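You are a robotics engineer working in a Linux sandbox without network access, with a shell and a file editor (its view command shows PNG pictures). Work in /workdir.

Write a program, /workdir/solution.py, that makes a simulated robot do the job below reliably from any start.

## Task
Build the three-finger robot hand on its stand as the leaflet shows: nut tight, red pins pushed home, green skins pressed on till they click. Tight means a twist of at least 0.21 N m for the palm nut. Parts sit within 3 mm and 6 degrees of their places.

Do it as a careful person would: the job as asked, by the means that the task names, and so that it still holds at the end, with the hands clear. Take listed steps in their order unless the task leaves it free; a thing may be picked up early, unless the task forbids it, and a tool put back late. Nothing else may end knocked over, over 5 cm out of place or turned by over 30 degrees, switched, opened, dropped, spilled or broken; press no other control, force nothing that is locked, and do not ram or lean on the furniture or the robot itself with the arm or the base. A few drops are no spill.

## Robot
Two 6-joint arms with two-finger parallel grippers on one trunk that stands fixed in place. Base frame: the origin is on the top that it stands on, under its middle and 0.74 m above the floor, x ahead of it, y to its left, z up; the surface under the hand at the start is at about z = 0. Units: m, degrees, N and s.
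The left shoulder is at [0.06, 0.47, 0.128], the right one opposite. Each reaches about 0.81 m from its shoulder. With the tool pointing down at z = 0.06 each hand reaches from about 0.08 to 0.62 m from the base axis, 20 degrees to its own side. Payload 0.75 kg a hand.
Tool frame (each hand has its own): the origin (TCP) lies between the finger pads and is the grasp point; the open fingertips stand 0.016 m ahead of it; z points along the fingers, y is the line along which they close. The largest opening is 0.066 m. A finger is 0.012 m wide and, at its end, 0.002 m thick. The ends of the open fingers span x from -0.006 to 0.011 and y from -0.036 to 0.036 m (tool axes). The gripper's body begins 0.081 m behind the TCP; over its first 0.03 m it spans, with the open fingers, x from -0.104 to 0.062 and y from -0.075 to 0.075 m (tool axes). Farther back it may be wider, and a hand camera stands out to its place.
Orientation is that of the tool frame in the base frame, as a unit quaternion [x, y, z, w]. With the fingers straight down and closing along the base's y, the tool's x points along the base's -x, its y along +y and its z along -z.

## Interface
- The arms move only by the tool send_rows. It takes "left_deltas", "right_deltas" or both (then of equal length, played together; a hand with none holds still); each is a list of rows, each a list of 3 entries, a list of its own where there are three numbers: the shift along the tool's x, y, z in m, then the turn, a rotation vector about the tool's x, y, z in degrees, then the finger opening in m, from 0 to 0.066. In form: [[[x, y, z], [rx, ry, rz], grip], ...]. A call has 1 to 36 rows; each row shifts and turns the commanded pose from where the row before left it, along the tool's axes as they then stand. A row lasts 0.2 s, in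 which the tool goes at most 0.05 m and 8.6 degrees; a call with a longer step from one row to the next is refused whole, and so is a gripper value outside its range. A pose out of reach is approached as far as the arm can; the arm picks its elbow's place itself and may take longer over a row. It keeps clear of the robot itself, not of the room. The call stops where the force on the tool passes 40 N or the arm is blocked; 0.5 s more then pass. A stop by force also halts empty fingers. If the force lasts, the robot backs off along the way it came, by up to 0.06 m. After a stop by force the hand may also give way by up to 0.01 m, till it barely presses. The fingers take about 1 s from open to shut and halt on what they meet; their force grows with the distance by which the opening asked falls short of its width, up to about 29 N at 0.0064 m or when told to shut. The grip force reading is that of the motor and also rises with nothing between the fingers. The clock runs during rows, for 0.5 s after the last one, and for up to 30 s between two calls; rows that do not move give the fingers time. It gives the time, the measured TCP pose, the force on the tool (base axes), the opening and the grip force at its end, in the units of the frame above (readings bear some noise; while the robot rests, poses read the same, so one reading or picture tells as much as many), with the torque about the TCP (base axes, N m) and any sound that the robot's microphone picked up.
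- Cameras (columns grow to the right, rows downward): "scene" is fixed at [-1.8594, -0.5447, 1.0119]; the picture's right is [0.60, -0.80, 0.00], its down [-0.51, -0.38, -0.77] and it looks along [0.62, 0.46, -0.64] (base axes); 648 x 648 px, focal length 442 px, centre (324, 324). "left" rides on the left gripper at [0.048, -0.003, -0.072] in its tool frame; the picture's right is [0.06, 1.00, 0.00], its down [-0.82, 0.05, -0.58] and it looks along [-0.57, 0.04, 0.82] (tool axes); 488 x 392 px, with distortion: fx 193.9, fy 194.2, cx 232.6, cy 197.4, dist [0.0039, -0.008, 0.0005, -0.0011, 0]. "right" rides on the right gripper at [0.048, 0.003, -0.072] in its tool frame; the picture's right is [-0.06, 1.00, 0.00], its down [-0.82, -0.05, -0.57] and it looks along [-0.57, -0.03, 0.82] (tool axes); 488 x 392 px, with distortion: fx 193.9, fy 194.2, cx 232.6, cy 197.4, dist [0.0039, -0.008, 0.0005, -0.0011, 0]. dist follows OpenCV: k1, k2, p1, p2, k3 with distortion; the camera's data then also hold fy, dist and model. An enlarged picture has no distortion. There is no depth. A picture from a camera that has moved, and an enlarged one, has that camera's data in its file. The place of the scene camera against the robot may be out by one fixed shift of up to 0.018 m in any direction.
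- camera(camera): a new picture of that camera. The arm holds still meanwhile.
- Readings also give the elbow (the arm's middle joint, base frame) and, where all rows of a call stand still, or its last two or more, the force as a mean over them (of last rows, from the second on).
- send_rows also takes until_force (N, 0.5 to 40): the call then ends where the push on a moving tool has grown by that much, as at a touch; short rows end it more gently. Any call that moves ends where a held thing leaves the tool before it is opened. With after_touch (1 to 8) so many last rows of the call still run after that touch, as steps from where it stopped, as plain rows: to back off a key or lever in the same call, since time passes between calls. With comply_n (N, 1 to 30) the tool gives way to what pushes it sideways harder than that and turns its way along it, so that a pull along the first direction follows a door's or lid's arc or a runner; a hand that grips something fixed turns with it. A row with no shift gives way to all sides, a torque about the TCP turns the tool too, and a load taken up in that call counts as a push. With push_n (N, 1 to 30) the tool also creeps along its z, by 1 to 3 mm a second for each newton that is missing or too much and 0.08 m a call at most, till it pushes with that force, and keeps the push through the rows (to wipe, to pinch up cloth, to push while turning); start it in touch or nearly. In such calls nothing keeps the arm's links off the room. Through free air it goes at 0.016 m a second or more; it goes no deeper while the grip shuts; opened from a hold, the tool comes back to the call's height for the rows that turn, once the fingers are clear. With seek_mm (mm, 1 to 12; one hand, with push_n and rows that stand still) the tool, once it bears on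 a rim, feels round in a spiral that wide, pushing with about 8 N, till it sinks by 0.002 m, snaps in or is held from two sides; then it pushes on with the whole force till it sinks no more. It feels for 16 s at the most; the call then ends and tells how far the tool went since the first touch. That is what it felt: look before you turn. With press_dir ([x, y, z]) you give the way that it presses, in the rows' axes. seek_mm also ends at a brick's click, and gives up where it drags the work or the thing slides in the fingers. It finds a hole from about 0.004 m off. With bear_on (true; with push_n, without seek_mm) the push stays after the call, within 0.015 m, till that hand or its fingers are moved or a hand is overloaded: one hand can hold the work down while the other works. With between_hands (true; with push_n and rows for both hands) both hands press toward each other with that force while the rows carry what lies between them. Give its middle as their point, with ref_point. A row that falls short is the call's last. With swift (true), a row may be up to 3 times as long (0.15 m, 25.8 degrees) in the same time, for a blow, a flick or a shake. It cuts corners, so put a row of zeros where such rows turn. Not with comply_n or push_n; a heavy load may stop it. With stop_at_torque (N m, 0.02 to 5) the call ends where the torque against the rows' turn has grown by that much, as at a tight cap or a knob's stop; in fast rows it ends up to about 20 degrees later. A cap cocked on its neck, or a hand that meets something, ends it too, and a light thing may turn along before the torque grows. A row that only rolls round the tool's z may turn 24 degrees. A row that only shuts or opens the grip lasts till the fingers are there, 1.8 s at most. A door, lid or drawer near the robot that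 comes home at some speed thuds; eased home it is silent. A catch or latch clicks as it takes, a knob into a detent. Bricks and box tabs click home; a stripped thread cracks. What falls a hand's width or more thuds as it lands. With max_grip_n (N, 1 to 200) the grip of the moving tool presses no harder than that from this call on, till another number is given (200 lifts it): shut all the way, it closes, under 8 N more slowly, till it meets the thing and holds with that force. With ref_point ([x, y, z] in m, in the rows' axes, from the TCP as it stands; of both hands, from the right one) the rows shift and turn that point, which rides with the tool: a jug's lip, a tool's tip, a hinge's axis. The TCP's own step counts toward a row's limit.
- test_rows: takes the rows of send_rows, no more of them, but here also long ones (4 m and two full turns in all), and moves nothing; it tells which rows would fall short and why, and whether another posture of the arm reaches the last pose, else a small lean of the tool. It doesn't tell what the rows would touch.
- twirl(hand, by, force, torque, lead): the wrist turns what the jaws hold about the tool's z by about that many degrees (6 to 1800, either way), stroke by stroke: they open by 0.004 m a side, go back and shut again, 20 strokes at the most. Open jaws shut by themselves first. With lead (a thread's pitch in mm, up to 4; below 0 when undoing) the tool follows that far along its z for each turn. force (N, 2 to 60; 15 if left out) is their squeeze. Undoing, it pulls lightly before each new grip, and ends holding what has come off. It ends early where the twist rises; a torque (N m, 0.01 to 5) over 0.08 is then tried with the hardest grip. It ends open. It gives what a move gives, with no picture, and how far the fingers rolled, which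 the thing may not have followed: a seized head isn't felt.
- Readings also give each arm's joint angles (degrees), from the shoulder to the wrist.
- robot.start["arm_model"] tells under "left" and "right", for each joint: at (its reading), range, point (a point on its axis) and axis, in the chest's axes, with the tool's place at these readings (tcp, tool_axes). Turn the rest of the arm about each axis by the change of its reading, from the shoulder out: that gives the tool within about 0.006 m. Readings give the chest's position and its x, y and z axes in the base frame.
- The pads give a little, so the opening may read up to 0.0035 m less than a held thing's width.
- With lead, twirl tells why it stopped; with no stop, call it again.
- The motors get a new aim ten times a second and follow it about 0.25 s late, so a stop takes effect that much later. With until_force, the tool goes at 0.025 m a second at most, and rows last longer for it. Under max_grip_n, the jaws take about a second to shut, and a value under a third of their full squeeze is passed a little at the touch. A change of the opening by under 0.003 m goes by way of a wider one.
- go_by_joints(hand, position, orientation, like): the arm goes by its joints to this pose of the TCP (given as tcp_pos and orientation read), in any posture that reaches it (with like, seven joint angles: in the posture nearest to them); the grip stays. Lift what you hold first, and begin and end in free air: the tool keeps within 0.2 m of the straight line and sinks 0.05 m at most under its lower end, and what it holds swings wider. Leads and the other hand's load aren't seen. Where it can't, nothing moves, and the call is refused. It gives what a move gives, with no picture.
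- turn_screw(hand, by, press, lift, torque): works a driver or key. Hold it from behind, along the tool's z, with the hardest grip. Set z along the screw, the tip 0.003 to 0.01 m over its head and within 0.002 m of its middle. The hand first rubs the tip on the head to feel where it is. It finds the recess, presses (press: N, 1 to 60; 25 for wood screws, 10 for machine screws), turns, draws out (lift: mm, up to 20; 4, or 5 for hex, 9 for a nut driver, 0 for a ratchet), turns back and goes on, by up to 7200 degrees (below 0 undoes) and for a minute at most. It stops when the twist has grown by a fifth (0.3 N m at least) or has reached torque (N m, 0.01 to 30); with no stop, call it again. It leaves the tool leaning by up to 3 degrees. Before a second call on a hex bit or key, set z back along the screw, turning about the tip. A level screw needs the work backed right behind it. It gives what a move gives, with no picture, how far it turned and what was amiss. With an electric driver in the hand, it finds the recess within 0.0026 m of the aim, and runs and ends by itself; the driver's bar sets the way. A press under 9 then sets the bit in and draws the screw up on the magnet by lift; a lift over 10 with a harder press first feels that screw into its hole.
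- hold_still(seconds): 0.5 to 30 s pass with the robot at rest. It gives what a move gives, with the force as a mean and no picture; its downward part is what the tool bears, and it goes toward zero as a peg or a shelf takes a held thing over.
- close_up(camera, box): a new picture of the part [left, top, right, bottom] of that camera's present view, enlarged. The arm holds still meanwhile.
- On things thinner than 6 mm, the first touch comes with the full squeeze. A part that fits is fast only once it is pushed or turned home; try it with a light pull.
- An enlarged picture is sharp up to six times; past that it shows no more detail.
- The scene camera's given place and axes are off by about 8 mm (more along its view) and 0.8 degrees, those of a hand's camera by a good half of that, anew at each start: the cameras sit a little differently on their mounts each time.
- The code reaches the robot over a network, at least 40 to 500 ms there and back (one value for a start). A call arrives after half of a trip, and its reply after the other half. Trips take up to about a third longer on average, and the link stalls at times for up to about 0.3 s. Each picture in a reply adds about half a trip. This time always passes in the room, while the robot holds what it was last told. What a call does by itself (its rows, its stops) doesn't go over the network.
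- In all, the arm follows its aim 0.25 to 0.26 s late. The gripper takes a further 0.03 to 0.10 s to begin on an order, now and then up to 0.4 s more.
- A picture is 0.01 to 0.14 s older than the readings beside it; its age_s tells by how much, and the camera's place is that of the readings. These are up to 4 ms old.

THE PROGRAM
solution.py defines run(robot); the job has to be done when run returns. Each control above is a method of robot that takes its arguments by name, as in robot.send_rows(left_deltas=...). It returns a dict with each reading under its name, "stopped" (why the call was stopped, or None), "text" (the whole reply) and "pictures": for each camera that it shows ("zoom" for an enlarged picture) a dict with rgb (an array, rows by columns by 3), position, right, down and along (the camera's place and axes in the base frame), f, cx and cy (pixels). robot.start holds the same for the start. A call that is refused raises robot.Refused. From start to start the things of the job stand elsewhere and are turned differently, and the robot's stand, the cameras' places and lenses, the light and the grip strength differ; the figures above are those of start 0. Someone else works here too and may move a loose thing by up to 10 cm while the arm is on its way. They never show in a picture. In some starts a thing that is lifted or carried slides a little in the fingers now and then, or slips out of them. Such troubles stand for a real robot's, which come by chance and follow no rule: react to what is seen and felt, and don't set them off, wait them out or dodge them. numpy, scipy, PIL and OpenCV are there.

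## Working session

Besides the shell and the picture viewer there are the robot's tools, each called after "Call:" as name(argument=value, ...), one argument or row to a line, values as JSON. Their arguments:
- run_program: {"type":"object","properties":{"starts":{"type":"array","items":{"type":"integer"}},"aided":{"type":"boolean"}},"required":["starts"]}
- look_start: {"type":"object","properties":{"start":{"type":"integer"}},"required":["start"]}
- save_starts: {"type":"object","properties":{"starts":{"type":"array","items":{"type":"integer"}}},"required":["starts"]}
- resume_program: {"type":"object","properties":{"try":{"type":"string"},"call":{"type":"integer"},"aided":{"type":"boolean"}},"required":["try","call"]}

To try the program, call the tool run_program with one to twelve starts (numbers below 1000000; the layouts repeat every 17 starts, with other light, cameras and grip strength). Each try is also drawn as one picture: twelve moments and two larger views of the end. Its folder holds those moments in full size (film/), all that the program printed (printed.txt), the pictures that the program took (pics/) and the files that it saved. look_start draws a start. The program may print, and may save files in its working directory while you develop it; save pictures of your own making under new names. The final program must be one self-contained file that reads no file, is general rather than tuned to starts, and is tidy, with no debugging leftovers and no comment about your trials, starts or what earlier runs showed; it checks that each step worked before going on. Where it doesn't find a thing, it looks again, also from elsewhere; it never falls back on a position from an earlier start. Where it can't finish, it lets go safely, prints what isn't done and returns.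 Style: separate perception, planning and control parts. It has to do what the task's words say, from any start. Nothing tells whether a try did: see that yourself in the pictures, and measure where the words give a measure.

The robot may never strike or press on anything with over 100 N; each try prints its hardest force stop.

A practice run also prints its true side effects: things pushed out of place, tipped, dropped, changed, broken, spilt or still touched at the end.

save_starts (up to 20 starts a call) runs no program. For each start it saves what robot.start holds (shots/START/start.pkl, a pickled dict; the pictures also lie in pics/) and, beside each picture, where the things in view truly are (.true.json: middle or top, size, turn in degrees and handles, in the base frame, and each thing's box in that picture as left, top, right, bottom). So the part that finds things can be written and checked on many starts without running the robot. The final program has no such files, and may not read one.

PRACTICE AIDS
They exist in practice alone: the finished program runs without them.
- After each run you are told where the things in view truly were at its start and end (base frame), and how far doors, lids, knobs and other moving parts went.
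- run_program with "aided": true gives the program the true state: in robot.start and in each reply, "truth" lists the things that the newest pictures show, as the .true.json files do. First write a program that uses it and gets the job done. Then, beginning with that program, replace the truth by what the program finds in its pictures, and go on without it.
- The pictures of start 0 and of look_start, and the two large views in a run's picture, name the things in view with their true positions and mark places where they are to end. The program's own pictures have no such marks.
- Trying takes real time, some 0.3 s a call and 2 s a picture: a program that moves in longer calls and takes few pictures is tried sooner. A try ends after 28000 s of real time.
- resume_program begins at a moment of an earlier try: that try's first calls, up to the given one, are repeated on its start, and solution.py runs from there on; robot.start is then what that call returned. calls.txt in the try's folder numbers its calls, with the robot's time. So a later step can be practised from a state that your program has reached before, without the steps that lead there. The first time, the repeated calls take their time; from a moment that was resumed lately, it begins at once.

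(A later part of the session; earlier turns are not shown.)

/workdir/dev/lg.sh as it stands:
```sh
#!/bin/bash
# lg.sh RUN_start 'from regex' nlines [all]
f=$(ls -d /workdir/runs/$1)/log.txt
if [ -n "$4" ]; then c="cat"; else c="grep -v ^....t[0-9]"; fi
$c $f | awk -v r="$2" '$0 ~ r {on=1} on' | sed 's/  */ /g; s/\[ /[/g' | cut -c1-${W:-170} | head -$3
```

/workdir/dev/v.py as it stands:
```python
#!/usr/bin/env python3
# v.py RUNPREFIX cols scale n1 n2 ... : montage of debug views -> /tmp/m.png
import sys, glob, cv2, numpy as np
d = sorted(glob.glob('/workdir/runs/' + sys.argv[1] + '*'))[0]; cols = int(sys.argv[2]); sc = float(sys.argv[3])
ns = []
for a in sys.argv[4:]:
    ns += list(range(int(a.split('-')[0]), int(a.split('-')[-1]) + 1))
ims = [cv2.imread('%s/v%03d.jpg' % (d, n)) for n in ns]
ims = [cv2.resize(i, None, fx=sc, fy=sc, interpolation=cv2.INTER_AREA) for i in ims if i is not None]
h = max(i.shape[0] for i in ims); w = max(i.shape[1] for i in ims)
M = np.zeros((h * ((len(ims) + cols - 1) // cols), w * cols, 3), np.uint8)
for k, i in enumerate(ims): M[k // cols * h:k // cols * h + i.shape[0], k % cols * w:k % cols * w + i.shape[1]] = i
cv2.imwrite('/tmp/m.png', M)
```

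Call:
run_program(
  starts=[100,109,120,121,122,123,124,125,126,127,128,129],
  aided=true,
)

```text
start 100: the program ran to its end; ended at 659 s after 298 calls; force stops 0; side effects: none; picture: runs/026_start100/film.png
truly, at the start (base frame, m): palm stand middle [0.152, -0.042, 0.042], turned -114.0 degrees; palm cover middle [0.115, 0.251, 0.019], turned -87.0 degrees; knuckle middle [0.014, 0.275, 0.028], turned -87.0 degrees; finger link middle [0.21, -0.198, 0.042], turned -90.0 degrees; hinge pin middle [0.153, -0.198, 0.014], turned -90.0 degrees; knuckle middle [0.017, 0.209, 0.028], turned -87.0 degrees; finger link middle [0.21, -0.26, 0.042], turned -90.0 degrees; hinge pin middle [0.153, -0.26, 0.014], turned -90.0 degrees; knuckle middle [0.02, 0.143, 0.028], turned -87.0 degrees; finger link middle [0.21, -0.322, 0.042], turned -90.0 degrees; hinge pin middle [0.153, -0.322, 0.014], turned -90.0 degrees; fingertip skin middle [0.054, -0.198, 0.02], turned -90.0 degrees; fingertip skin middle [0.054, -0.26, 0.02], turned -90.0 degrees; fingertip skin middle [0.054, -0.322, 0.02], turned -90.0 degrees; backdrop cloth middle [0.324, 0.408, 0.02], its own corners [[0.223, 0.483, 0.005], [0.269, 0.387, 0.001], [0.374, 0.317, 0.001], [0.364, 0.528, 0.001]], 28% lying open; finger kit board middle [0.13, -0.26, 0.015], turned -90.0 degrees
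truly, at the end (base frame, m): palm stand middle [0.152, -0.042, 0.042], turned -114.0 degrees; palm cover middle [0.152, -0.042, 0.062], turned -114.0 degrees; knuckle middle [0.187, -0.058, 0.061], turned -24.0 degrees; finger link middle [0.21, -0.198, 0.042], turned -90.0 degrees; hinge pin middle [0.153, -0.198, 0.014], turned -90.0 degrees; sensor core middle [0.098, -0.198, 0.026], turned -90.0 degrees; knuckle middle [0.149, -0.004, 0.061], turned -84.0 degrees; finger link middle [0.21, -0.26, 0.042], turned -90.0 degrees; hinge pin middle [0.153, -0.26, 0.014], turned -90.0 degrees; sensor core middle [0.098, -0.26, 0.026], turned -90.0 degrees; knuckle middle [0.121, -0.065, 0.061], turned -144.0 degrees; finger link middle [0.21, -0.322, 0.042], turned -90.0 degrees; hinge pin middle [0.153, -0.322, 0.014], turned -90.0 degrees; fingertip skin middle [0.054, -0.198, 0.02], turned -90.0 degrees; fingertip skin middle [0.054, -0.26, 0.02], turned -90.0 degrees; fingertip skin middle [0.054, -0.322, 0.02], turned -90.0 degrees
cover: the stand had to be found anew
cover: it is not on its seat
cover: the stand had to be found anew
cover: the stand had to be found anew
cover: the stand had to be found anew
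cover: the stand had to be found anew
cover: the stand had to be found anew
cover: the stand had to be found anew
cover: the stand had to be found anew
cover: the stand had to be found anew
cover: the stand had to be found anew
cover: the stand had to be found anew
cover: the stand had to be found anew
Giving up (the stand had to be found anew). Not done: cover, nut, link, link, link, pin, pin, pin, core, core, core, skin, skin, skin

start 109: the program ran to its end; ended at 1220 s after 547 calls; force stops 0; side effects: none; picture: runs/026_start109/film.png
truly, at the start (base frame, m): palm stand middle [0.208, -0.026, 0.042], turned -118.0 degrees; palm cover middle [0.11, 0.258, 0.019], turned -86.0 degrees; knuckle middle [0.008, 0.279, 0.028], turned -86.0 degrees; finger link middle [0.195, -0.199, 0.042], turned -87.0 degrees; hinge pin middle [0.138, -0.202, 0.014], turned -87.0 degrees; knuckle middle [0.013, 0.213, 0.028], turned -86.0 degrees; finger link middle [0.198, -0.261, 0.042], turned -87.0 degrees; hinge pin middle [0.141, -0.264, 0.014], turned -87.0 degrees; knuckle middle [0.017, 0.147, 0.028], turned -86.0 degrees; finger link middle [0.201, -0.323, 0.042], turned -87.0 degrees; hinge pin middle [0.144, -0.326, 0.014], turned -87.0 degrees; backdrop cloth middle [0.324, 0.408, 0.02], its own corners [[0.223, 0.483, 0.005], [0.269, 0.387, 0.001], [0.374, 0.317, 0.001], [0.364, 0.528, 0.001]], 28% lying open; finger kit board middle [0.118, -0.265, 0.015], turned -87.0 degrees; robot hand leaflet middle [0.447, 0.052, 0.133], turned -90.0 degrees
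truly, at the end (base frame, m): palm stand middle [0.208, -0.027, 0.042], turned -119.0 degrees; palm cover middle [0.208, -0.027, 0.062], turned -119.0 degrees; knuckle middle [0.241, -0.046, 0.061], turned -29.0 degrees; finger link middle [0.241, -0.046, 0.094], turned -29.0 degrees; knuckle middle [0.207, 0.011, 0.061], turned -89.0 degrees; finger link middle [0.207, 0.011, 0.094], turned -89.0 degrees; knuckle middle [0.176, -0.047, 0.061], turned -149.0 degrees; finger link middle [0.175, -0.046, 0.094], turned -149.0 degrees; hinge pin middle [0.178, -0.051, 0.07], turned 32.0 degrees; sensor core middle [0.176, -0.047, 0.136], turned -146.0 degrees; palm nut middle [0.208, -0.027, 0.08], turned -111.0 degrees; fingertip skin middle [0.176, -0.047, 0.151], turned -178.0 degrees; backdrop cloth middle [0.324, 0.408, 0.02], its own corners [[0.223, 0.483, 0.005], [0.269, 0.387, 0.001], [0.374, 0.317, 0.001], [0.364, 0.528, 0.001]], 28% lying open; finger kit board middle [0.118, -0.268, 0.015], turned -87.0 degrees; knuckle kit board middle [0.075, 0.217, 0.008], turned -86.0 degrees; robot hand leaflet middle [0.447, 0.052, 0.133], turned -90.0 degrees
The hand is built.

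start 120: the program ran to its end; ended at 1103 s after 592 calls; force stops 0; side effects: none; picture: runs/026_start120/film.png
truly, at the start (base frame, m): palm stand middle [0.159, -0.057, 0.042], turned -75.0 degrees; palm cover middle [0.153, 0.257, 0.019], turned -94.0 degrees; knuckle middle [0.055, 0.292, 0.028], turned -94.0 degrees; finger link middle [0.225, -0.205, 0.042], turned -90.0 degrees; knuckle middle [0.05, 0.227, 0.028], turned -94.0 degrees; finger link middle [0.224, -0.267, 0.042], turned -90.0 degrees; knuckle middle [0.045, 0.161, 0.028], turned -94.0 degrees; finger link middle [0.224, -0.329, 0.042], turned -90.0 degrees; palm nut middle [0.162, 0.15, 0.014], turned -94.0 degrees; fingertip skin middle [0.068, -0.266, 0.02], turned -90.0 degrees; fingertip skin middle [0.068, -0.328, 0.02], turned -90.0 degrees; backdrop cloth middle [0.324, 0.408, 0.02], its own corners [[0.223, 0.483, 0.005], [0.269, 0.387, 0.001], [0.374, 0.317, 0.001], [0.364, 0.528, 0.001]], 28% lying open; robot hand leaflet middle [0.437, -0.106, 0.133], turned -104.0 degrees; finger kit board middle [0.144, -0.267, 0.015], turned -90.0 degrees; knuckle kit board middle [0.112, 0.222, 0.008], turned -94.0 degrees
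truly, at the end (base frame, m): palm stand middle [0.159, -0.057, 0.042], turned -76.0 degrees; palm cover middle [0.159, -0.057, 0.062], turned -76.0 degrees; knuckle middle [0.197, -0.048, 0.061], turned -166.0 degrees; finger link middle [0.197, -0.048, 0.094], turned -166.0 degrees; knuckle middle [0.133, -0.03, 0.061], turned -46.0 degrees; finger link middle [0.133, -0.03, 0.094], turned -46.0 degrees; hinge pin middle [0.13, -0.034, 0.07], turned -46.0 degrees; sensor core middle [0.133, -0.03, 0.136], turned -91.0 degrees; knuckle middle [0.149, -0.093, 0.061], turned -106.0 degrees; finger link middle [0.149, -0.093, 0.094], turned -106.0 degrees; hinge pin middle [0.154, -0.095, 0.07], turned 75.0 degrees; sensor core middle [0.149, -0.093, 0.136], turned -151.0 degrees; palm nut middle [0.159, -0.057, 0.08], turned -113.0 degrees; fingertip skin middle [0.133, -0.03, 0.151], turned -92.0 degrees; fingertip skin middle [0.149, -0.093, 0.151], turned 178.0 degrees; finger kit board middle [0.144, -0.267, 0.015], turned -90.0 degrees
The hand is built.

start 121: the program ran to its end; ended at 1164 s after 643 calls; force stops 0; side effects: none; picture: runs/026_start121/film.png
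truly, at the start (base frame, m): palm stand middle [0.197, -0.037, 0.042], turned -67.0 degrees; palm cover middle [0.132, 0.238, 0.019], turned -94.0 degrees; knuckle middle [0.034, 0.273, 0.028], turned -94.0 degrees; finger link middle [0.225, -0.216, 0.042], turned -94.0 degrees; knuckle middle [0.03, 0.207, 0.028], turned -94.0 degrees; finger link middle [0.22, -0.278, 0.042], turned -94.0 degrees; knuckle middle [0.026, 0.141, 0.028], turned -94.0 degrees; finger link middle [0.216, -0.34, 0.042], turned -94.0 degrees; palm nut middle [0.142, 0.131, 0.014], turned -94.0 degrees; fingertip skin middle [0.065, -0.267, 0.02], turned -94.0 degrees; backdrop cloth middle [0.324, 0.408, 0.02], its own corners [[0.223, 0.483, 0.005], [0.269, 0.387, 0.001], [0.374, 0.317, 0.001], [0.364, 0.528, 0.001]], 28% lying open; finger kit board middle [0.141, -0.272, 0.015], turned -94.0 degrees
truly, at the end (base frame, m): palm stand middle [0.198, -0.037, 0.042], turned -68.0 degrees; palm cover middle [0.198, -0.037, 0.062], turned -68.0 degrees; knuckle middle [0.233, -0.023, 0.061], turned -158.0 degrees; finger link middle [0.233, -0.023, 0.094], turned -158.0 degrees; knuckle middle [0.168, -0.013, 0.061], turned -38.0 degrees; finger link middle [0.168, -0.013, 0.094], turned 142.0 degrees; hinge pin middle [0.165, -0.018, 0.07], turned -37.0 degrees; knuckle middle [0.192, -0.074, 0.061], turned -98.0 degrees; finger link middle [0.192, -0.074, 0.094], turned -98.0 degrees; hinge pin middle [0.198, -0.075, 0.07], turned 83.0 degrees; sensor core middle [0.192, -0.074, 0.136], turned -174.0 degrees; palm nut middle [0.198, -0.037, 0.08], turned -114.0 degrees; fingertip skin middle [0.233, -0.023, 0.151], turned -141.0 degrees; fingertip skin middle [0.168, -0.013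, 0.151], turned -99.0 degrees; fingertip skin middle [0.192, -0.074, 0.151], turned -175.0 degrees; finger kit board middle [0.14, -0.274, 0.015], turned -94.0 degrees
link: a move was stopped: stopped in row 11 (right hand): the held thing left the tool; the commanded pose is now the measured one
The hand is built.

start 122: the program ran to its end; ended at 1664 s after 736 calls; force stops 0; side effects: none; picture: runs/026_start122/film.png
truly, at the start (base frame, m): palm stand middle [0.14, -0.01, 0.042], turned -101.0 degrees; palm cover middle [0.155, 0.242, 0.019], turned -94.0 degrees; knuckle middle [0.057, 0.276, 0.028], turned -94.0 degrees; finger link middle [0.206, -0.204, 0.042], turned -90.0 degrees; knuckle middle [0.052, 0.211, 0.028], turned -94.0 degrees; finger link middle [0.206, -0.266, 0.042], turned -90.0 degrees; knuckle middle [0.048, 0.145, 0.028], turned -94.0 degrees; finger link middle [0.206, -0.328, 0.042], turned -90.0 degrees; palm nut middle [0.165, 0.135, 0.014], turned -94.0 degrees; robot hand leaflet middle [0.444, -0.072, 0.133], turned -73.0 degrees; knuckle kit board middle [0.114, 0.206, 0.008], turned -94.0 degrees; finger kit board middle [0.126, -0.266, 0.015], turned -90.0 degrees
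truly, at the end (base frame, m): palm stand middle [0.14, -0.01, 0.042], turned -101.0 degrees; palm cover middle [0.14, -0.01, 0.062], turned -101.0 degrees; knuckle middle [0.178, -0.018, 0.061], turned -11.0 degrees; finger link middle [0.177, -0.018, 0.094], turned 169.0 degrees; knuckle middle [0.128, 0.025, 0.061], turned -71.0 degrees; finger link middle [0.128, 0.026, 0.094], turned 109.0 degrees; sensor core middle [0.127, 0.025, 0.136], turned -41.0 degrees; knuckle middle [0.115, -0.039, 0.061], turned -131.0 degrees; finger link middle [0.115, -0.038, 0.094], turned -131.0 degrees; hinge pin middle [0.119, -0.042, 0.07], turned 50.0 degrees; sensor core middle [0.116, -0.038, 0.136], turned -146.0 degrees; palm nut middle [0.14, -0.01, 0.08], turned -108.0 degrees; fingertip skin middle [0.127, 0.025, 0.151], turned -146.0 degrees; fingertip skin middle [0.116, -0.038, 0.151], turned -176.0 degrees; backdrop cloth middle [0.324, 0.408, 0.02], its own corners [[0.223, 0.483, 0.005], [0.269, 0.387, 0.001], [0.374, 0.317, 0.001], [0.364, 0.528, 0.001]], 28% lying open; finger kit board middle [0.126, -0.268, 0.015], turned -90.0 degrees
knuckle: a move was stopped: stopped in row 9 (left hand): the held thing left the tool; the commanded pose is now the measured one
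knuckle: a move was stopped: stopped in row 8 (left hand): the held thing left the tool; the commanded pose is now the measured one
knuckle: it is not in its place
knuckle: it is not in its place
link: a move was stopped: stopped in row 9 (right hand): the held thing left the tool; the commanded pose is now the measured one
The hand is built.

start 123: the program ran to its end; ended at 1326 s after 599 calls; force stops 0; side effects: none; picture: runs/026_start123/film.png
truly, at the start (base frame, m): palm stand middle [0.135, -0.04, 0.042], turned -92.0 degrees; palm cover middle [0.158, 0.248, 0.019], turned -98.0 degrees; knuckle middle [0.063, 0.289, 0.028], turned -98.0 degrees; finger link middle [0.179, -0.204, 0.042], turned -89.0 degrees; knuckle middle [0.054, 0.223, 0.028], turned -98.0 degrees; finger link middle [0.18, -0.266, 0.042], turned -89.0 degrees; knuckle middle [0.046, 0.158, 0.028], turned -98.0 degrees; finger link middle [0.181, -0.328, 0.042], turned -89.0 degrees; fingertip skin middle [0.023, -0.206, 0.02], turned -89.0 degrees; fingertip skin middle [0.025, -0.33, 0.02], turned -89.0 degrees; backdrop cloth middle [0.324, 0.408, 0.02], its own corners [[0.223, 0.483, 0.005], [0.269, 0.387, 0.001], [0.374, 0.317, 0.001], [0.364, 0.528, 0.001]], 28% lying open; finger kit board middle [0.1, -0.267, 0.015], turned -89.0 degrees
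truly, at the end (base frame, m): palm stand middle [0.135, -0.041, 0.042], turned -93.0 degrees; palm cover middle [0.135, -0.041, 0.062], turned -94.0 degrees; knuckle middle [0.173, -0.043, 0.061], turned 177.0 degrees; finger link middle [0.173, -0.043, 0.094], turned -3.0 degrees; knuckle middle [0.118, -0.007, 0.061], turned -63.0 degrees; finger link middle [0.119, -0.007, 0.094], turned -63.0 degrees; sensor core middle [0.118, -0.007, 0.136], turned -95.0 degrees; knuckle middle [0.114, -0.072, 0.061], turned -123.0 degrees; finger link middle [0.114, -0.072, 0.094], turned -123.0 degrees; hinge pin middle [0.119, -0.076, 0.07], turned 57.0 degrees; sensor core middle [0.114, -0.071, 0.136], turned 178.0 degrees; palm nut middle [0.135, -0.041, 0.08], turned -129.0 degrees; fingertip skin middle [0.118, -0.007, 0.151], turned -125.0 degrees; fingertip skin middle [0.114, -0.071, 0.151], turned 176.0 degrees; backdrop cloth middle [0.324, 0.408, 0.02], its own corners [[0.223, 0.483, 0.005], [0.269, 0.387, 0.001], [0.374, 0.317, 0.001], [0.364, 0.528, 0.001]], 28% lying open; finger kit board middle [0.1, -0.267, 0.015], turned -90.0 degrees
The hand is built.

start 124: the program ran to its end; ended at 1149 s after 647 calls; force stops 0; side effects: none; picture: runs/026_start124/film.png
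truly, at the start (base frame, m): palm stand middle [0.192, -0.032, 0.042], turned -74.0 degrees; palm cover middle [0.147, 0.237, 0.019], turned -103.0 degrees; knuckle middle [0.056, 0.286, 0.028], turned -103.0 degrees; finger link middle [0.204, -0.201, 0.042], turned -88.0 degrees; hinge pin middle [0.147, -0.203, 0.014], turned -88.0 degrees; knuckle middle [0.041, 0.222, 0.028], turned -103.0 degrees; finger link middle [0.206, -0.263, 0.042], turned -88.0 degrees; hinge pin middle [0.149, -0.265, 0.014], turned -88.0 degrees; knuckle middle [0.027, 0.158, 0.028], turned -103.0 degrees; finger link middle [0.208, -0.325, 0.042], turned -88.0 degrees; hinge pin middle [0.151, -0.327, 0.014], turned -88.0 degrees; palm nut middle [0.141, 0.13, 0.014], turned -103.0 degrees; backdrop cloth middle [0.324, 0.408, 0.02], its own corners [[0.223, 0.483, 0.005], [0.269, 0.387, 0.001], [0.374, 0.317, 0.001], [0.364, 0.528, 0.001]], 28% lying open; finger kit board middle [0.126, -0.266, 0.015], turned -88.0 degrees; robot hand leaflet middle [0.455, -0.1, 0.133], turned -73.0 degrees; knuckle kit board middle [0.102, 0.209, 0.008], turned -103.0 degrees
truly, at the end (base frame, m): palm stand middle [0.193, -0.032, 0.042], turned -75.0 degrees; palm cover middle [0.192, -0.033, 0.062], turned 45.0 degrees; knuckle middle [0.166, -0.005, 0.061], turned -45.0 degrees; finger link middle [0.166, -0.006, 0.094], turned -45.0 degrees; knuckle middle [0.182, -0.069, 0.061], turned -105.0 degrees; finger link middle [0.182, -0.069, 0.094], turned -105.0 degrees; hinge pin middle [0.187, -0.071, 0.07], turned 75.0 degrees; sensor core middle [0.182, -0.069, 0.136], turned -150.0 degrees; palm nut middle [0.193, -0.032, 0.08], turned -111.0 degrees; fingertip skin middle [0.182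, -0.069, 0.151], turned 179.0 degrees; backdrop cloth middle [0.324, 0.408, 0.02], its own corners [[0.223, 0.483, 0.005], [0.269, 0.387, 0.001], [0.374, 0.317, 0.001], [0.364, 0.528, 0.001]], 28% lying open; finger kit board middle [0.126, -0.266, 0.015], turned -88.0 degrees; knuckle kit board middle [0.102, 0.209, 0.008], turned -103.0 degrees; robot hand leaflet middle [0.455, -0.1, 0.133], turned -73.0 degrees
cover: it does not go in
The hand is built.

start 125: the program ran to its end; ended at 1245 s after 640 calls; force stops 0; side effects: none; picture: runs/026_start125/film.png
truly, at the start (base frame, m): palm stand middle [0.144, -0.024, 0.042], turned -89.0 degrees; palm cover middle [0.116, 0.269, 0.019], turned -76.0 degrees; knuckle middle [0.012, 0.273, 0.028], turned -76.0 degrees; finger link middle [0.229, -0.215, 0.042], turned -90.0 degrees; knuckle middle [0.027, 0.209, 0.028], turned -76.0 degrees; finger link middle [0.229, -0.277, 0.042], turned -90.0 degrees; knuckle middle [0.043, 0.145, 0.028], turned -76.0 degrees; finger link middle [0.228, -0.339, 0.042], turned -90.0 degrees; backdrop cloth middle [0.324, 0.408, 0.02], its own corners [[0.223, 0.483, 0.005], [0.269, 0.387, 0.001], [0.374, 0.317, 0.001], [0.364, 0.528, 0.001]], 28% lying open; finger kit board middle [0.149, -0.277, 0.015], turned -90.0 degrees; knuckle kit board middle [0.088, 0.223, 0.008], turned -76.0 degrees
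truly, at the end (base frame, m): palm stand middle [0.144, -0.024, 0.042], turned -89.0 degrees; palm cover middle [0.145, -0.024, 0.062], turned -89.0 degrees; knuckle middle [0.183, -0.024, 0.061], turned 1.0 degrees; finger link middle [0.183, -0.023, 0.094], turned 1.0 degrees; hinge pin middle [0.183, -0.018, 0.07], turned -179.0 degrees; sensor core middle [0.183, -0.024, 0.136], turned -91.0 degrees; knuckle middle [0.125, 0.009, 0.061], turned -59.0 degrees; finger link middle [0.125, 0.009, 0.094], turned -59.0 degrees; hinge pin middle [0.121, 0.006, 0.07], turned -58.0 degrees; sensor core middle [0.126, 0.009, 0.136], turned -39.0 degrees; knuckle middle [0.126, -0.057, 0.061], turned -119.0 degrees; finger link middle [0.126, -0.057, 0.094], turned -119.0 degrees; hinge pin middle [0.131, -0.059, 0.07], turned 62.0 degrees; sensor core middle [0.126, -0.057, 0.136], turned -155.0 degrees; palm nut middle [0.144, -0.024, 0.08], turned -109.0 degrees; fingertip skin middle [0.126, 0.009, 0.151], turned -59.0 degrees
link: a move was stopped: stopped in row 11 (right hand): the held thing left the tool; the commanded pose is now the measured one
The hand is built.

start 126: the program ran to its end; ended at 1257 s after 639 calls; force stops 0; side effects: none; picture: runs/026_start126/film.png
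truly, at the start (base frame, m): palm stand middle [0.208, -0.026, 0.042], turned -118.0 degrees; palm cover middle [0.11, 0.258, 0.019], turned -86.0 degrees; knuckle middle [0.008, 0.279, 0.028], turned -86.0 degrees; finger link middle [0.195, -0.199, 0.042], turned -87.0 degrees; knuckle middle [0.013, 0.213, 0.028], turned -86.0 degrees; finger link middle [0.198, -0.261, 0.042], turned -87.0 degrees; knuckle middle [0.017, 0.147, 0.028], turned -86.0 degrees; finger link middle [0.201, -0.323, 0.042], turned -87.0 degrees; backdrop cloth middle [0.324, 0.408, 0.02], its own corners [[0.223, 0.483, 0.005], [0.269, 0.387, 0.001], [0.374, 0.317, 0.001], [0.364, 0.528, 0.001]], 28% lying open; finger kit board middle [0.118, -0.265, 0.015], turned -87.0 degrees
truly, at the end (base frame, m): palm stand middle [0.208, -0.027, 0.042], turned -119.0 degrees; palm cover middle [0.208, -0.027, 0.062], turned -119.0 degrees; finger link middle [0.241, -0.046, 0.094], turned -29.0 degrees; sensor core middle [0.241, -0.046, 0.136], turned -86.0 degrees; knuckle middle [0.208, 0.011, 0.061], turned -88.0 degrees; finger link middle [0.208, 0.011, 0.094], turned 91.0 degrees; knuckle middle [0.175, -0.047, 0.061], turned -148.0 degrees; finger link middle [0.176, -0.047, 0.094], turned -148.0 degrees; hinge pin middle [0.178, -0.052, 0.07], turned 32.0 degrees; sensor core middle [0.176, -0.047, 0.136], turned -147.0 degrees; palm nut middle [0.208, -0.027, 0.08], turned -109.0 degrees; fingertip skin middle [0.241, -0.046, 0.151], turned -86.0 degrees; fingertip skin middle [0.176, -0.047, 0.151], turned -177.0 degrees; backdrop cloth middle [0.324, 0.408, 0.02], its own corners [[0.223, 0.483, 0.005], [0.269, 0.387, 0.001], [0.374, 0.317, 0.001], [0.364, 0.528, 0.001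]], 28% lying open; finger kit board middle [0.118, -0.267, 0.015], turned -87.0 degrees; knuckle kit board middle [0.075, 0.217, 0.008], turned -86.0 degrees
The hand is built.

start 127: the program ran to its end; ended at 1589 s after 848 calls; force stops 0; side effects: none; picture: runs/026_start127/film.png
truly, at the start (base frame, m): palm stand middle [0.167, -0.01, 0.042], turned -83.0 degrees; palm cover middle [0.127, 0.263, 0.019], turned -89.0 degrees; knuckle middle [0.026, 0.289, 0.028], turned -89.0 degrees; finger link middle [0.191, -0.215, 0.042], turned -94.0 degrees; knuckle middle [0.027, 0.223, 0.028], turned -89.0 degrees; finger link middle [0.187, -0.277, 0.042], turned -94.0 degrees; knuckle middle [0.028, 0.157, 0.028], turned -89.0 degrees; finger link middle [0.183, -0.339, 0.042], turned -94.0 degrees; backdrop cloth middle [0.324, 0.408, 0.02], its own corners [[0.223, 0.483, 0.005], [0.269, 0.387, 0.001], [0.374, 0.317, 0.001], [0.364, 0.528, 0.001]], 28% lying open; finger kit board middle [0.107, -0.272, 0.015], turned -94.0 degrees
truly, at the end (base frame, m): palm stand middle [0.167, -0.01, 0.042], turned -83.0 degrees; palm cover middle [0.167, -0.01, 0.062], turned -83.0 degrees; knuckle middle [0.204, -0.006, 0.061], turned 7.0 degrees; finger link middle [0.145, 0.021, 0.094], turned -53.0 degrees; knuckle middle [0.152, -0.044, 0.061], turned -113.0 degrees; finger link middle [0.152, -0.045, 0.094], turned -113.0 degrees; hinge pin middle [0.157, -0.047, 0.07], turned 67.0 degrees; sensor core middle [0.152, -0.044, 0.136], turned -174.0 degrees; palm nut middle [0.167, -0.01, 0.08], turned -104.0 degrees; fingertip skin middle [0.152, -0.044, 0.151], turned -175.0 degrees; backdrop cloth middle [0.324, 0.408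, 0.02], its own corners [[0.223, 0.483, 0.005], [0.269, 0.387, 0.001], [0.374, 0.317, 0.001], [0.364, 0.528, 0.001]], 28% lying open; finger kit board middle [0.108, -0.274, 0.015], turned -94.0 degrees; knuckle kit board middle [0.089, 0.225, 0.008], turned -89.0 degrees; robot hand leaflet middle [0.483, -0.04, 0.133], turned -90.0 degrees
cover: it does not go in
cover: it does not go in
cover: it is not on its seat
The hand is built.

start 128: the program ran to its end; ended at 1171 s after 572 calls; force stops 0; side effects: none; picture: runs/026_start128/film.png
truly, at the start (base frame, m): palm stand middle [0.172, -0.01, 0.042], turned -111.0 degrees; palm cover middle [0.119, 0.259, 0.019], turned -94.0 degrees; knuckle middle [0.021, 0.294, 0.028], turned -94.0 degrees; finger link middle [0.213, -0.211, 0.042], turned -90.0 degrees; hinge pin middle [0.156, -0.211, 0.014], turned -90.0 degrees; knuckle middle [0.016, 0.229, 0.028], turned -94.0 degrees; finger link middle [0.213, -0.273, 0.042], turned -90.0 degrees; hinge pin middle [0.156, -0.273, 0.014], turned -90.0 degrees; knuckle middle [0.011, 0.163, 0.028], turned -94.0 degrees; finger link middle [0.213, -0.335, 0.042], turned -90.0 degrees; hinge pin middle [0.156, -0.335, 0.014], turned -90.0 degrees; backdrop cloth middle [0.324, 0.408, 0.02], its own corners [[0.223, 0.483, 0.005], [0.269, 0.387, 0.001], [0.374, 0.317, 0.001], [0.364, 0.528, 0.001]], 28% lying open; finger kit board middle [0.133, -0.273, 0.015], turned -90.0 degrees
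truly, at the end (base frame, m): palm stand middle [0.172, -0.01, 0.042], turned -112.0 degrees; palm cover middle [0.172, -0.009, 0.062], turned -111.0 degrees; knuckle middle [0.208, -0.023, 0.061], turned -21.0 degrees; finger link middle [0.207, -0.023, 0.094], turned -21.0 degrees; hinge pin middle [0.209, -0.018, 0.07], turned 158.0 degrees; knuckle middle [0.167, 0.028, 0.061], turned -81.0 degrees; finger link middle [0.167, 0.028, 0.094], turned -81.0 degrees; hinge pin middle [0.161, 0.027, 0.07], turned -82.0 degrees; knuckle middle [0.142, -0.033, 0.061], turned 38.0 degrees; finger link middle [0.142, -0.033, 0.094], turned -141.0 degrees; hinge pin middle [0.146, -0.037, 0.07], turned 41.0 degrees; sensor core middle [0.142, -0.033, 0.136], turned -156.0 degrees; palm nut middle [0.172, -0.01, 0.08], turned -133.0 degrees; fingertip skin middle [0.167, 0.028, 0.151], turned -156.0 degrees; fingertip skin middle [0.142, -0.033, 0.151], turned 174.0 degrees; finger kit board middle [0.133, -0.273, 0.015], turned -90.0 degrees
The hand is built.

start 129: the program ran to its end; ended at 1237 s after 656 calls; force stops 0; side effects: none; picture: runs/026_start129/film.png
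truly, at the start (base frame, m): palm stand middle [0.177, -0.067, 0.042], turned -85.0 degrees; palm cover middle [0.138, 0.248, 0.019], turned -95.0 degrees; knuckle middle [0.041, 0.285, 0.028], turned -95.0 degrees; finger link middle [0.219, -0.199, 0.042], turned -86.0 degrees; hinge pin middle [0.162, -0.202, 0.014], turned -86.0 degrees; knuckle middle [0.035, 0.219, 0.028], turned -95.0 degrees; finger link middle [0.223, -0.261, 0.042], turned -86.0 degrees; hinge pin middle [0.166, -0.264, 0.014], turned -86.0 degrees; knuckle middle [0.029, 0.154, 0.028], turned -95.0 degrees; finger link middle [0.227, -0.323, 0.042], turned -86.0 degrees; hinge pin middle [0.17, -0.326, 0.014], turned -86.0 degrees; palm nut middle [0.145, 0.141, 0.014], turned -95.0 degrees; backdrop cloth middle [0.324, 0.408, 0.02], its own corners [[0.223, 0.483, 0.005], [0.269, 0.387, 0.001], [0.374, 0.317, 0.001], [0.364, 0.528, 0.001]], 28% lying open; robot hand leaflet middle [0.449, 0.095, 0.133], turned -93.0 degrees; finger kit board middle [0.143, -0.266, 0.015], turned -86.0 degrees; knuckle kit board middle [0.096, 0.214, 0.008], turned -95.0 degrees
truly, at the end (base frame, m): palm stand middle [0.177, -0.067, 0.042], turned -86.0 degrees; palm cover middle [0.177, -0.066, 0.062], turned 34.0 degrees; knuckle middle [0.215, -0.064, 0.061], turned -176.0 degrees; finger link middle [0.215, -0.064, 0.094], turned 4.0 degrees; finger link middle [0.155, -0.035, 0.094], turned -56.0 degrees; hinge pin middle [0.151, -0.038, 0.07], turned -56.0 degrees; knuckle middle [0.16, -0.101, 0.061], turned -116.0 degrees; finger link middle [0.16, -0.1, 0.094], turned -116.0 degrees; hinge pin middle [0.165, -0.103, 0.07], turned 65.0 degrees; sensor core middle [0.16, -0.1, 0.136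], turned -148.0 degrees; palm nut middle [0.177, -0.067, 0.08], turned -108.0 degrees; fingertip skin middle [0.16, -0.1, 0.151], turned -177.0 degrees; finger kit board middle [0.143, -0.266, 0.015], turned -87.0 degrees; backdrop cloth middle [0.324, 0.408, 0.02], its own corners [[0.223, 0.483, 0.005], [0.269, 0.387, 0.001], [0.374, 0.317, 0.001], [0.364, 0.528, 0.001]], 28% lying open; knuckle kit board middle [0.096, 0.214, 0.008], turned -95.0 degrees; robot hand leaflet middle [0.449, 0.095, 0.133], turned -93.0 degrees
cover: it does not go in
The hand is built.
```

```bash
cd /workdir && cp -r src src_026
for d in runs/026_*; do echo -n "${d#*_}: "; awk '/^PART/{k=substr($2,1,2) $3; if($4=="loose"&&k!=last){if(last)printf "%s:%d ",last,n; n=0; last=k}} /^ *settled at/{s=$3} /^LOWER to/{if(!(/LOWER to (0|-1|8) /&&p))n++; } /^ENTER/{p=1} /^AIMED/{p=0} END{printf "%s:%d\n",last,n}' $d/log.txt; done; grep -h TWIST runs/026_*/log.txt | tr '\n' ' '
```

```text
start100: kn0:1 kn1:2 kn2:1 co3:5
start109: kn0:1 kn1:1 kn2:1 co3:1 nu4:1 li5:1 li6:1 li7:1 pi8:1 pi9:1 pi10:1 co11:1 co12:2 co13:1 sk14:1 sk15:1 sk16:1
start120: kn0:1 kn1:3 kn2:2 co3:3 nu4:1 li5:1 li6:1 li7:1 pi8:1 pi9:1 pi10:1 co11:1 co12:1 co13:1 sk14:1 sk15:1 sk16:1
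start121: kn0:1 kn1:1 kn2:1 co3:11 nu4:1 li5:3 li6:1 li7:1 pi8:1 pi9:1 pi10:1 co11:1 co12:1 co13:1 sk14:1 sk15:1 sk16:1
start122: kn0:3 kn1:1 kn2:2 co3:4 nu4:3 li5:1 li6:1 li7:1 pi8:1 pi9:1 pi10:1 co11:1 co12:1 co13:1 sk14:1 sk15:1 sk16:1
start123: kn0:1 kn1:1 kn2:3 co3:3 nu4:1 li5:1 li6:1 li7:1 pi8:3 pi9:1 pi10:1 co11:1 co12:1 co13:1 sk14:1 sk15:1 sk16:1
start124: kn0:5 kn1:1 kn2:1 co3:14 nu4:1 li5:1 li6:1 li7:1 pi8:1 pi9:1 pi10:1 co11:1 co12:1 co13:1 sk14:1 sk15:1 sk16:1
start125: kn0:1 kn1:1 kn2:1 co3:10 nu4:1 li5:1 li6:1 li7:1 pi8:1 pi9:1 pi10:1 co11:1 co12:1 co13:1 sk14:1 sk15:1 sk16:1
start126: kn0:1 kn1:1 kn2:1 co3:10 nu4:1 li5:1 li6:2 li7:1 pi8:1 pi9:1 pi10:1 co11:1 co12:1 co13:1 sk14:1 sk15:1 sk16:1
start127: kn0:1 kn1:1 kn2:4 co3:30 nu4:1 li5:4 li6:1 li7:1 pi8:2 pi9:1 pi10:1 co11:1 co12:1 co13:1 sk14:1 sk15:1 sk16:1
start128: kn0:2 kn1:1 kn2:1 co3:2 nu4:1 li5:1 li6:1 li7:1 pi8:1 pi9:1 pi10:1 co11:1 co12:1 co13:1 sk14:1 sk15:1 sk16:1
start129: kn0:1 kn1:1 kn2:1 co3:17 nu4:1 li5:1 li6:1 li7:1 pi8:1 pi9:1 pi10:1 co11:1 co12:1 co13:1 sk14:1 sk15:1 sk16:1
TWIST 0.299 TWIST 0.311 TWIST 0.244 TWIST 0.297 TWIST 0.310 TWIST 0.289 TWIST 0.313 TWIST 0.290 TWIST 0.288 TWIST 0.285 TWIST 0.287 
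```

```bash
cd /workdir && dev/lg.sh 026_start100 'PART cover 3 placed' 30 | cut -c1-120; n=$(dev/lg.sh 026_start100 'PART cover 3 placed' 3 | grep -o 'v[0-9][0-9][0-9]' | head -1 | tr -d v | sed 's/^0*//'); python3 dev/v.py 026_start100 3 0.6 $n-$((n+5))
```

```text
PART cover 3 placed t279 call 157
 sight v046 x2.0 score 0.47 n 1006 off [0.55 -0.14 4.42 -0.15 -1.25 -0.25]
 sight v047 x2.1 score 0.52 n 1004 off [0.46 -0.27 4.57 -0.29 -1.14 -0.24]
 learn 29 [0.01 0.23 -0.46 1.67 -0.84 -2.24 0.76 -0.13 -0.18 -0.31 0.34 0.1 ]
 sight v048 x2.2 score 0.37 n 304 off [0.79 0.02 10.68 -0.57 0.95 0.03]
 sight v049 x2.5 score 0.51 n 1100 off [0.56 -1.42 -1.25 -1.7 0.21 -0.03]
 learn 65 [0. 0.24 -0.33 1.54 -0.83 -2.45 0.33 -0.26 -0.73 -0.24 0.47 0.12]
 sight v050 x2.6 score 0.47 n 395 off [-0.33 0.52 5.41 -3.49 -3.04 0.27]
 sight v051 x2.3 score 0.56 n 1081 off [1. 1.29 1.37 1.73 -1.19 0.15]
 learn 56 [-0.01 0.3 -0.35 1.64 -0.87 -2.38 0.2 -0.2 -0.83 -0.26 0.51 0.13]
 sight v052 x2.6 score 0.27 n 428 off [-0.8 0.72 11.45 1.09 -0.92 -0.24]
 sight v053 x2.3 score 0.49 n 1083 off [-2.11 -2.18 -1.21 -2.26 2.34 -0.15]
 sight v054 x2.4 score 0.50 n 1080 off [-2.36 -2.34 -1.2 -2.27 2.41 -0.16]
 search v055 score 0.69 n 1267 [152.63 -44.55 2.2 -1.02 -0.67 -25.32] 1.7s
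 learn 22 [-0.01 0.27 -0.26 1.63 -0.85 -2.43 0.05 -0.19 -0.94 -0.23 0.54 0.13]
TROUBLE in inspect the stand had to be found anew
TROUBLE in finish the stand had to be found anew
PART cover 3 placed t312 call 173
 sight v056 x2.9 score 0.61 n 1267 off [0.15 -0.31 0.76 -0.42 -0.42 -0.1 ]
 learn 30 [-0.02 0.24 -0.16 1.63 -0.83 -2.49 -0.14 -0.18 -1.09 -0.2 0.57 0.14]
 sight v057 x3.9 score 0.50 n 445 off [0.06 0.28 0.86 -0.05 -2.17 0.7 ]
 sight v058 x2.5 score 0.50 n 1107 off [-0.17 -1.16 -0.67 -0.76 0.28 -0.25]
 learn 37 [-0.01 0.24 -0.1 1.52 -0.82 -2.47 -0.38 -0.18 -1.34 -0.16 0.66 0.13]
 sight v059 x2.6 score 0.46 n 398 off [-0.37 0.53 5.39 -3.84 -3.2 0.4 ]
 sight v060 x2.3 score 0.54 n 1069 off [0.81 1.08 1.51 1.6 -1. 0.11]
 learn 40 [-0.03 0.29 -0.13 1.58 -0.86 -2.39 -0.48 -0.14 -1.38 -0.18 0.7 0.13]
 sight v061 x2.6 score 0.23 n 416 off [-0.49 0.34 12.74 1.26 -0.31 -0.02]
 sight v062 x2.3 score 0.47 n 1076 off [-1.96 -1.66 -0.9 -2.05 2.14 -0.07]
 sight v063 x2.4 score 0.52 n 1070 off [-1.97 -1.63 -0.91 -2.01 2.15 -0.09]
 learn 62 [0. 0.28 -0.09 1.3 -0.97 -1.97 -0.9 -0.09 -1.33 -0.18 0.93 0.08]
```

View /tmp/m.png

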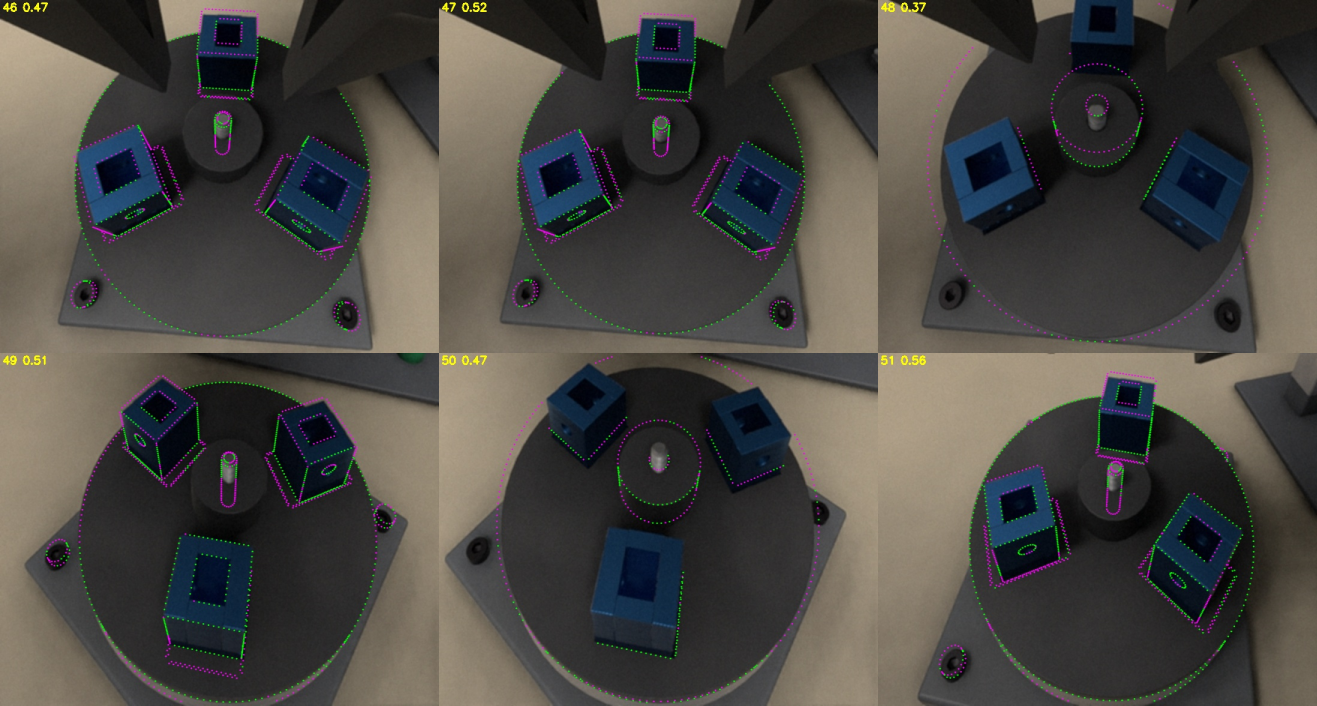

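```bash
cd /workdir && for s in 127 129; do dev/lg.sh 026_start$s 'PART cover 3 loose' 400 | awk '/PART (nut|cover 3 placed)/{exit} {print}' | grep -E "^(HOLD|PLAY|AIMED|LOWER|ENTER|TROUBLE in peck|PART| settled at 34| sight)" | awk '/sight/{printf "%s:%s ", $2, $5; next} /settled/{s=$7" "$8; next} /LOWER/{printf "   (%s ->%s %s %s)", s, $5, $7, $8; next} /AIMED/{print "lean",$9,"stand",$15,$16,$17; next} /PLAY/{printf "%s ", $0; next} {print}' | sed 's/) *v/)\nv/g' | cut -c1-220; done
```

```text
PART cover 3 loose t224 call 120
v033:0.90 HOLD True [2.76 0. 29.49 0.19 179.91 -0.21] gap 29.2 27.9 lean 0 base 55 [73.7 -12.4 143.88 -2.2 46.77 76.37]
PART cover 3 held t242 call 126
v034:0.86 v035:0.88 v036:0.89 v037:0.89 v038:0.76 v039:0.77 v040:0.60 PLAY [0.06 0.28] 0.17 lean lean stand stand [155.3 -12.35]
   ([0.49 -0.28 ->31.2 [0.71 -0.64)   ([0.42 -0.82 ->31.3 [0.92 -0.67)   ([0.03 0.35 ->31.0 [0.52 -0.07)
v041:0.88 v042:0.93 v043:0.62 v044:0.75 v045:0.55 PLAY [-0.11 0.05] 0.23 lean lean stand stand [155.41 -12.4
   ([0.4 -0.07 ->28.9 [-0.86 -0.78)   ([-0.24 0.11 ->31.0 [1.21 -0.24)   ([0.11 0.19 ->31.3 [0.49 0.05)
v046:0.88 v047:0.88 v048:0.76 v049:0.57 v050:0.66 PLAY [0.22 0.01] -0.04 lean lean stand stand [155.79 -12.58]
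   ([0.82 -0.24 ->31.5 [0.37 -0.42)   ([0.48 0.39 ->31.4 [0.17 -0.7)   ([1.07 0.23 ->31.3 [0.48 0.26)
v051:0.88 v052:0.82 v053:0.69 v054:0.74 v055:0.55 PLAY [0.41 -0.09] -0.19 lean lean stand stand [155.79 -12.49]
   ([0.74 0.62 ->33.5 [1.72 -0.69)   ([0.81 -0.38 ->33.4 [1.12 -1.19)   ([1.09 0.23 ->31.2 [0.51 -0.6)PART cover 3 held t366 call 216
v056:0.88 v057:0.88 v058:0.89 v059:0.89 v060:0.71 v061:0.68 v062:0.63 PLAY [0.03 -0.05] 0.07 lean 1 stand [155.62 -12.17] 6.0
   ([0.6 -0.48 ->31.5 [0.5 -0.46)   ([0.92 0.68 ->33.7 [1.7 0.27)   ([1.41 0.16 ->33.6 [1.5 -0.13)
v063:0.89 v064:0.86 v065:0.67 v066:0.53 v067:0.55 PLAY [0.28 -0.01] -0.04 lean 1 stand [155.68 -12.15] 6.1
   ([0.14 -0.02 ->31.7 [0.17 -0.02)   ([1.16 -0.21 ->31.6 [0.56 -0.43)   ([-0.08 0.7 ->31.8 [-0.35 0.4)
v068:0.89 v069:0.88 v070:0.69 v071:0.77 v072:0.62 PLAY [-0.19 -0.27] 0.04 lean lean stand stand [155.89 -12.35]
   ([0.88 0.66 ->34.3 [1.81 0.01)   ([0.54 -0.14 ->32.0 [0.66 -0.19)   ([0.66 0.17 ->32.2 [0.84 0.29)
v073:0.89 v074:0.89 v075:0.57 v076:0.58 v077:0.58 PLAY [0.01 -0.06] 0.07 lean lean stand stand [155.69 -12.23]
   ([1.11 0.66 ->33.9 [1.77 0.82)   ([0.85 0.09 ->34.0 [1.01 -0.48)   ([0.8 1.28 ->32.1 [1.08 0.2)PART cover 3 held t489 call 308
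v078:0.87 v079:0.88 v080:0.87 v081:0.86 v082:0.67 v083:0.49 v084:0.57 PLAY [0.23 -0.07] -0.09 lean lean stand stand [155.76 -12.27]
   ([0.83 0.56 ->31.1 [0.61 -0.16)   ([0.91 0.5 ->30.5 [0.84 -0.04)   ([0.64 -0.32 ->32.2 [0.88 -0.69)
v085:0.86 v086:0.89 v087:0.73 v088:0.52 v089:0.58 PLAY [0.16 0.02] 0.03 lean lean stand stand [155.65 -12.04]
   ([0.36 0.29 ->30.8 [0.26 -0.29)   ([0.62 0.22 ->26.8 [2.74 -0.33)   ([0.78 -0.39 ->21.8 [1.07 0.09)ENTER gap 21.8 beside [1.48 -0.19 -0. ]
   ([0.78 -0.39 ->19.0 [0.78 0.07)
PART cover 3 loose t192 call 97
v028:0.90 HOLD True [-0.48 0. 29.9 0.06 166.13 0.14] gap 29.2 33.3 lean 14 base 79 [61.16 -3.5 136.04 10.44 55.86 47.91]
PART cover 3 held t211 call 103
v029:0.89 v030:0.80 v031:0.93 v032:0.80 v033:0.69 v034:0.68 v035:0.78 PLAY [-0.05 -0.01] 0.00 lean lean stand stand [166.07 -69.6
   ([0.11 -0.55 ->30.9 [0.6 -0.54)   ([-0.21 0.1 ->24.0 [1.48 -1.48)   ([1.2 -0.35 ->29.9 [1.06 -0.94)
v036:0.90 v037:0.82 v038:0.74 v039:0.67 v040:0.75 PLAY [0.06 0. ] 0.24 lean lean stand stand [166.12 -69.7
   ([0.23 -0.13 ->30.4 [0.22 -0.73)   ([0.04 -0.11 ->30.4 [0.61 -0.83)   ([-0.14 -0.27 ->30.3 [-0.18 -0.39)
v041:0.95 v042:0.88 v043:0.69 v044:0.62 v045:0.75 PLAY [0.19 0.01] 0.17 lean lean stand stand [166.23 -69.64]
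   ([0.16 -0.17 ->30.5 [0.19 -0.68)   ([-0.1 -0.28 ->30.4 [0.59 -0.75)   ([-0.27 0.7 ->29.5 [0.23 -0.55)
v046:0.92 v047:0.84 v048:0.67 v049:0.65 v050:0.70 PLAY [-0.09 -0.27] 0.01 lean lean stand stand [166.17 -69.74]
   ([0.49 0.51 ->29.6 [0.37 -0.35)   ([0.46 0.52 ->31.1 [0.36 -0.37)   ([-0.23 0.25 ->30.8 [0.8 -0.36)PART cover 3 held t321 call 180
v051:0.91 v052:0.88 v053:0.94 v054:0.81 v055:0.59 v056:0.66 v057:0.70 PLAY [-0.13 0.06] 0.05 lean lean stand stand [165.94 -69.91]
   ([0.92 0.26 ->29.6 [0.4 -0.59)   ([0.42 -0.21 ->31.3 [0.2 -1.03)   ([0.2 -0.91 ->32.2 [0.86 -1.57)
v058:0.88 v059:0.93 v060:0.69 v061:0.62 v062:0.78 PLAY [-0.04 -0.04] 0.01 lean lean stand stand [165.91 -69.9
   ([0.62 -0.35 ->31.1 [0.31 -1.09)   ([0.27 0.37 ->23.7 [1.31 -1.22)ENTER gap 23.7 beside [0.89 -1.28 -0.01]
   ([0.27 0.37 ->22.0 [1.67 -1.51)
```

```bash
cd /workdir && python3 dev/v.py 026_start129 3 0.62 36-40 41; dev/lg.sh 026_start129 'v036' 6 | cut -c1-120
```

```text
 sight v036 x1.7 score 0.90 n 541 off [0.62 0.43 0.67 1.23 -0.93 -1.14]
 sight v037 x2.7 score 0.82 n 198 off [-0.01 -0.33 0.38 -0.09 0.07 0.39]
 sight v038 x6.0 score 0.74 n 59 off [0.32 -0.02 0. -0.18 -0.19 -0.27]
 sight v039 x6.0 score 0.67 n 45 off [-0.05 0.21 0. 0.01 0.17 0.41]
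 sight v040 x5.9 score 0.75 n 61 off [0.13 0.14 0. -0.08 -0.24 0.28]
PLAY [0.06 0. ] 0.24
```

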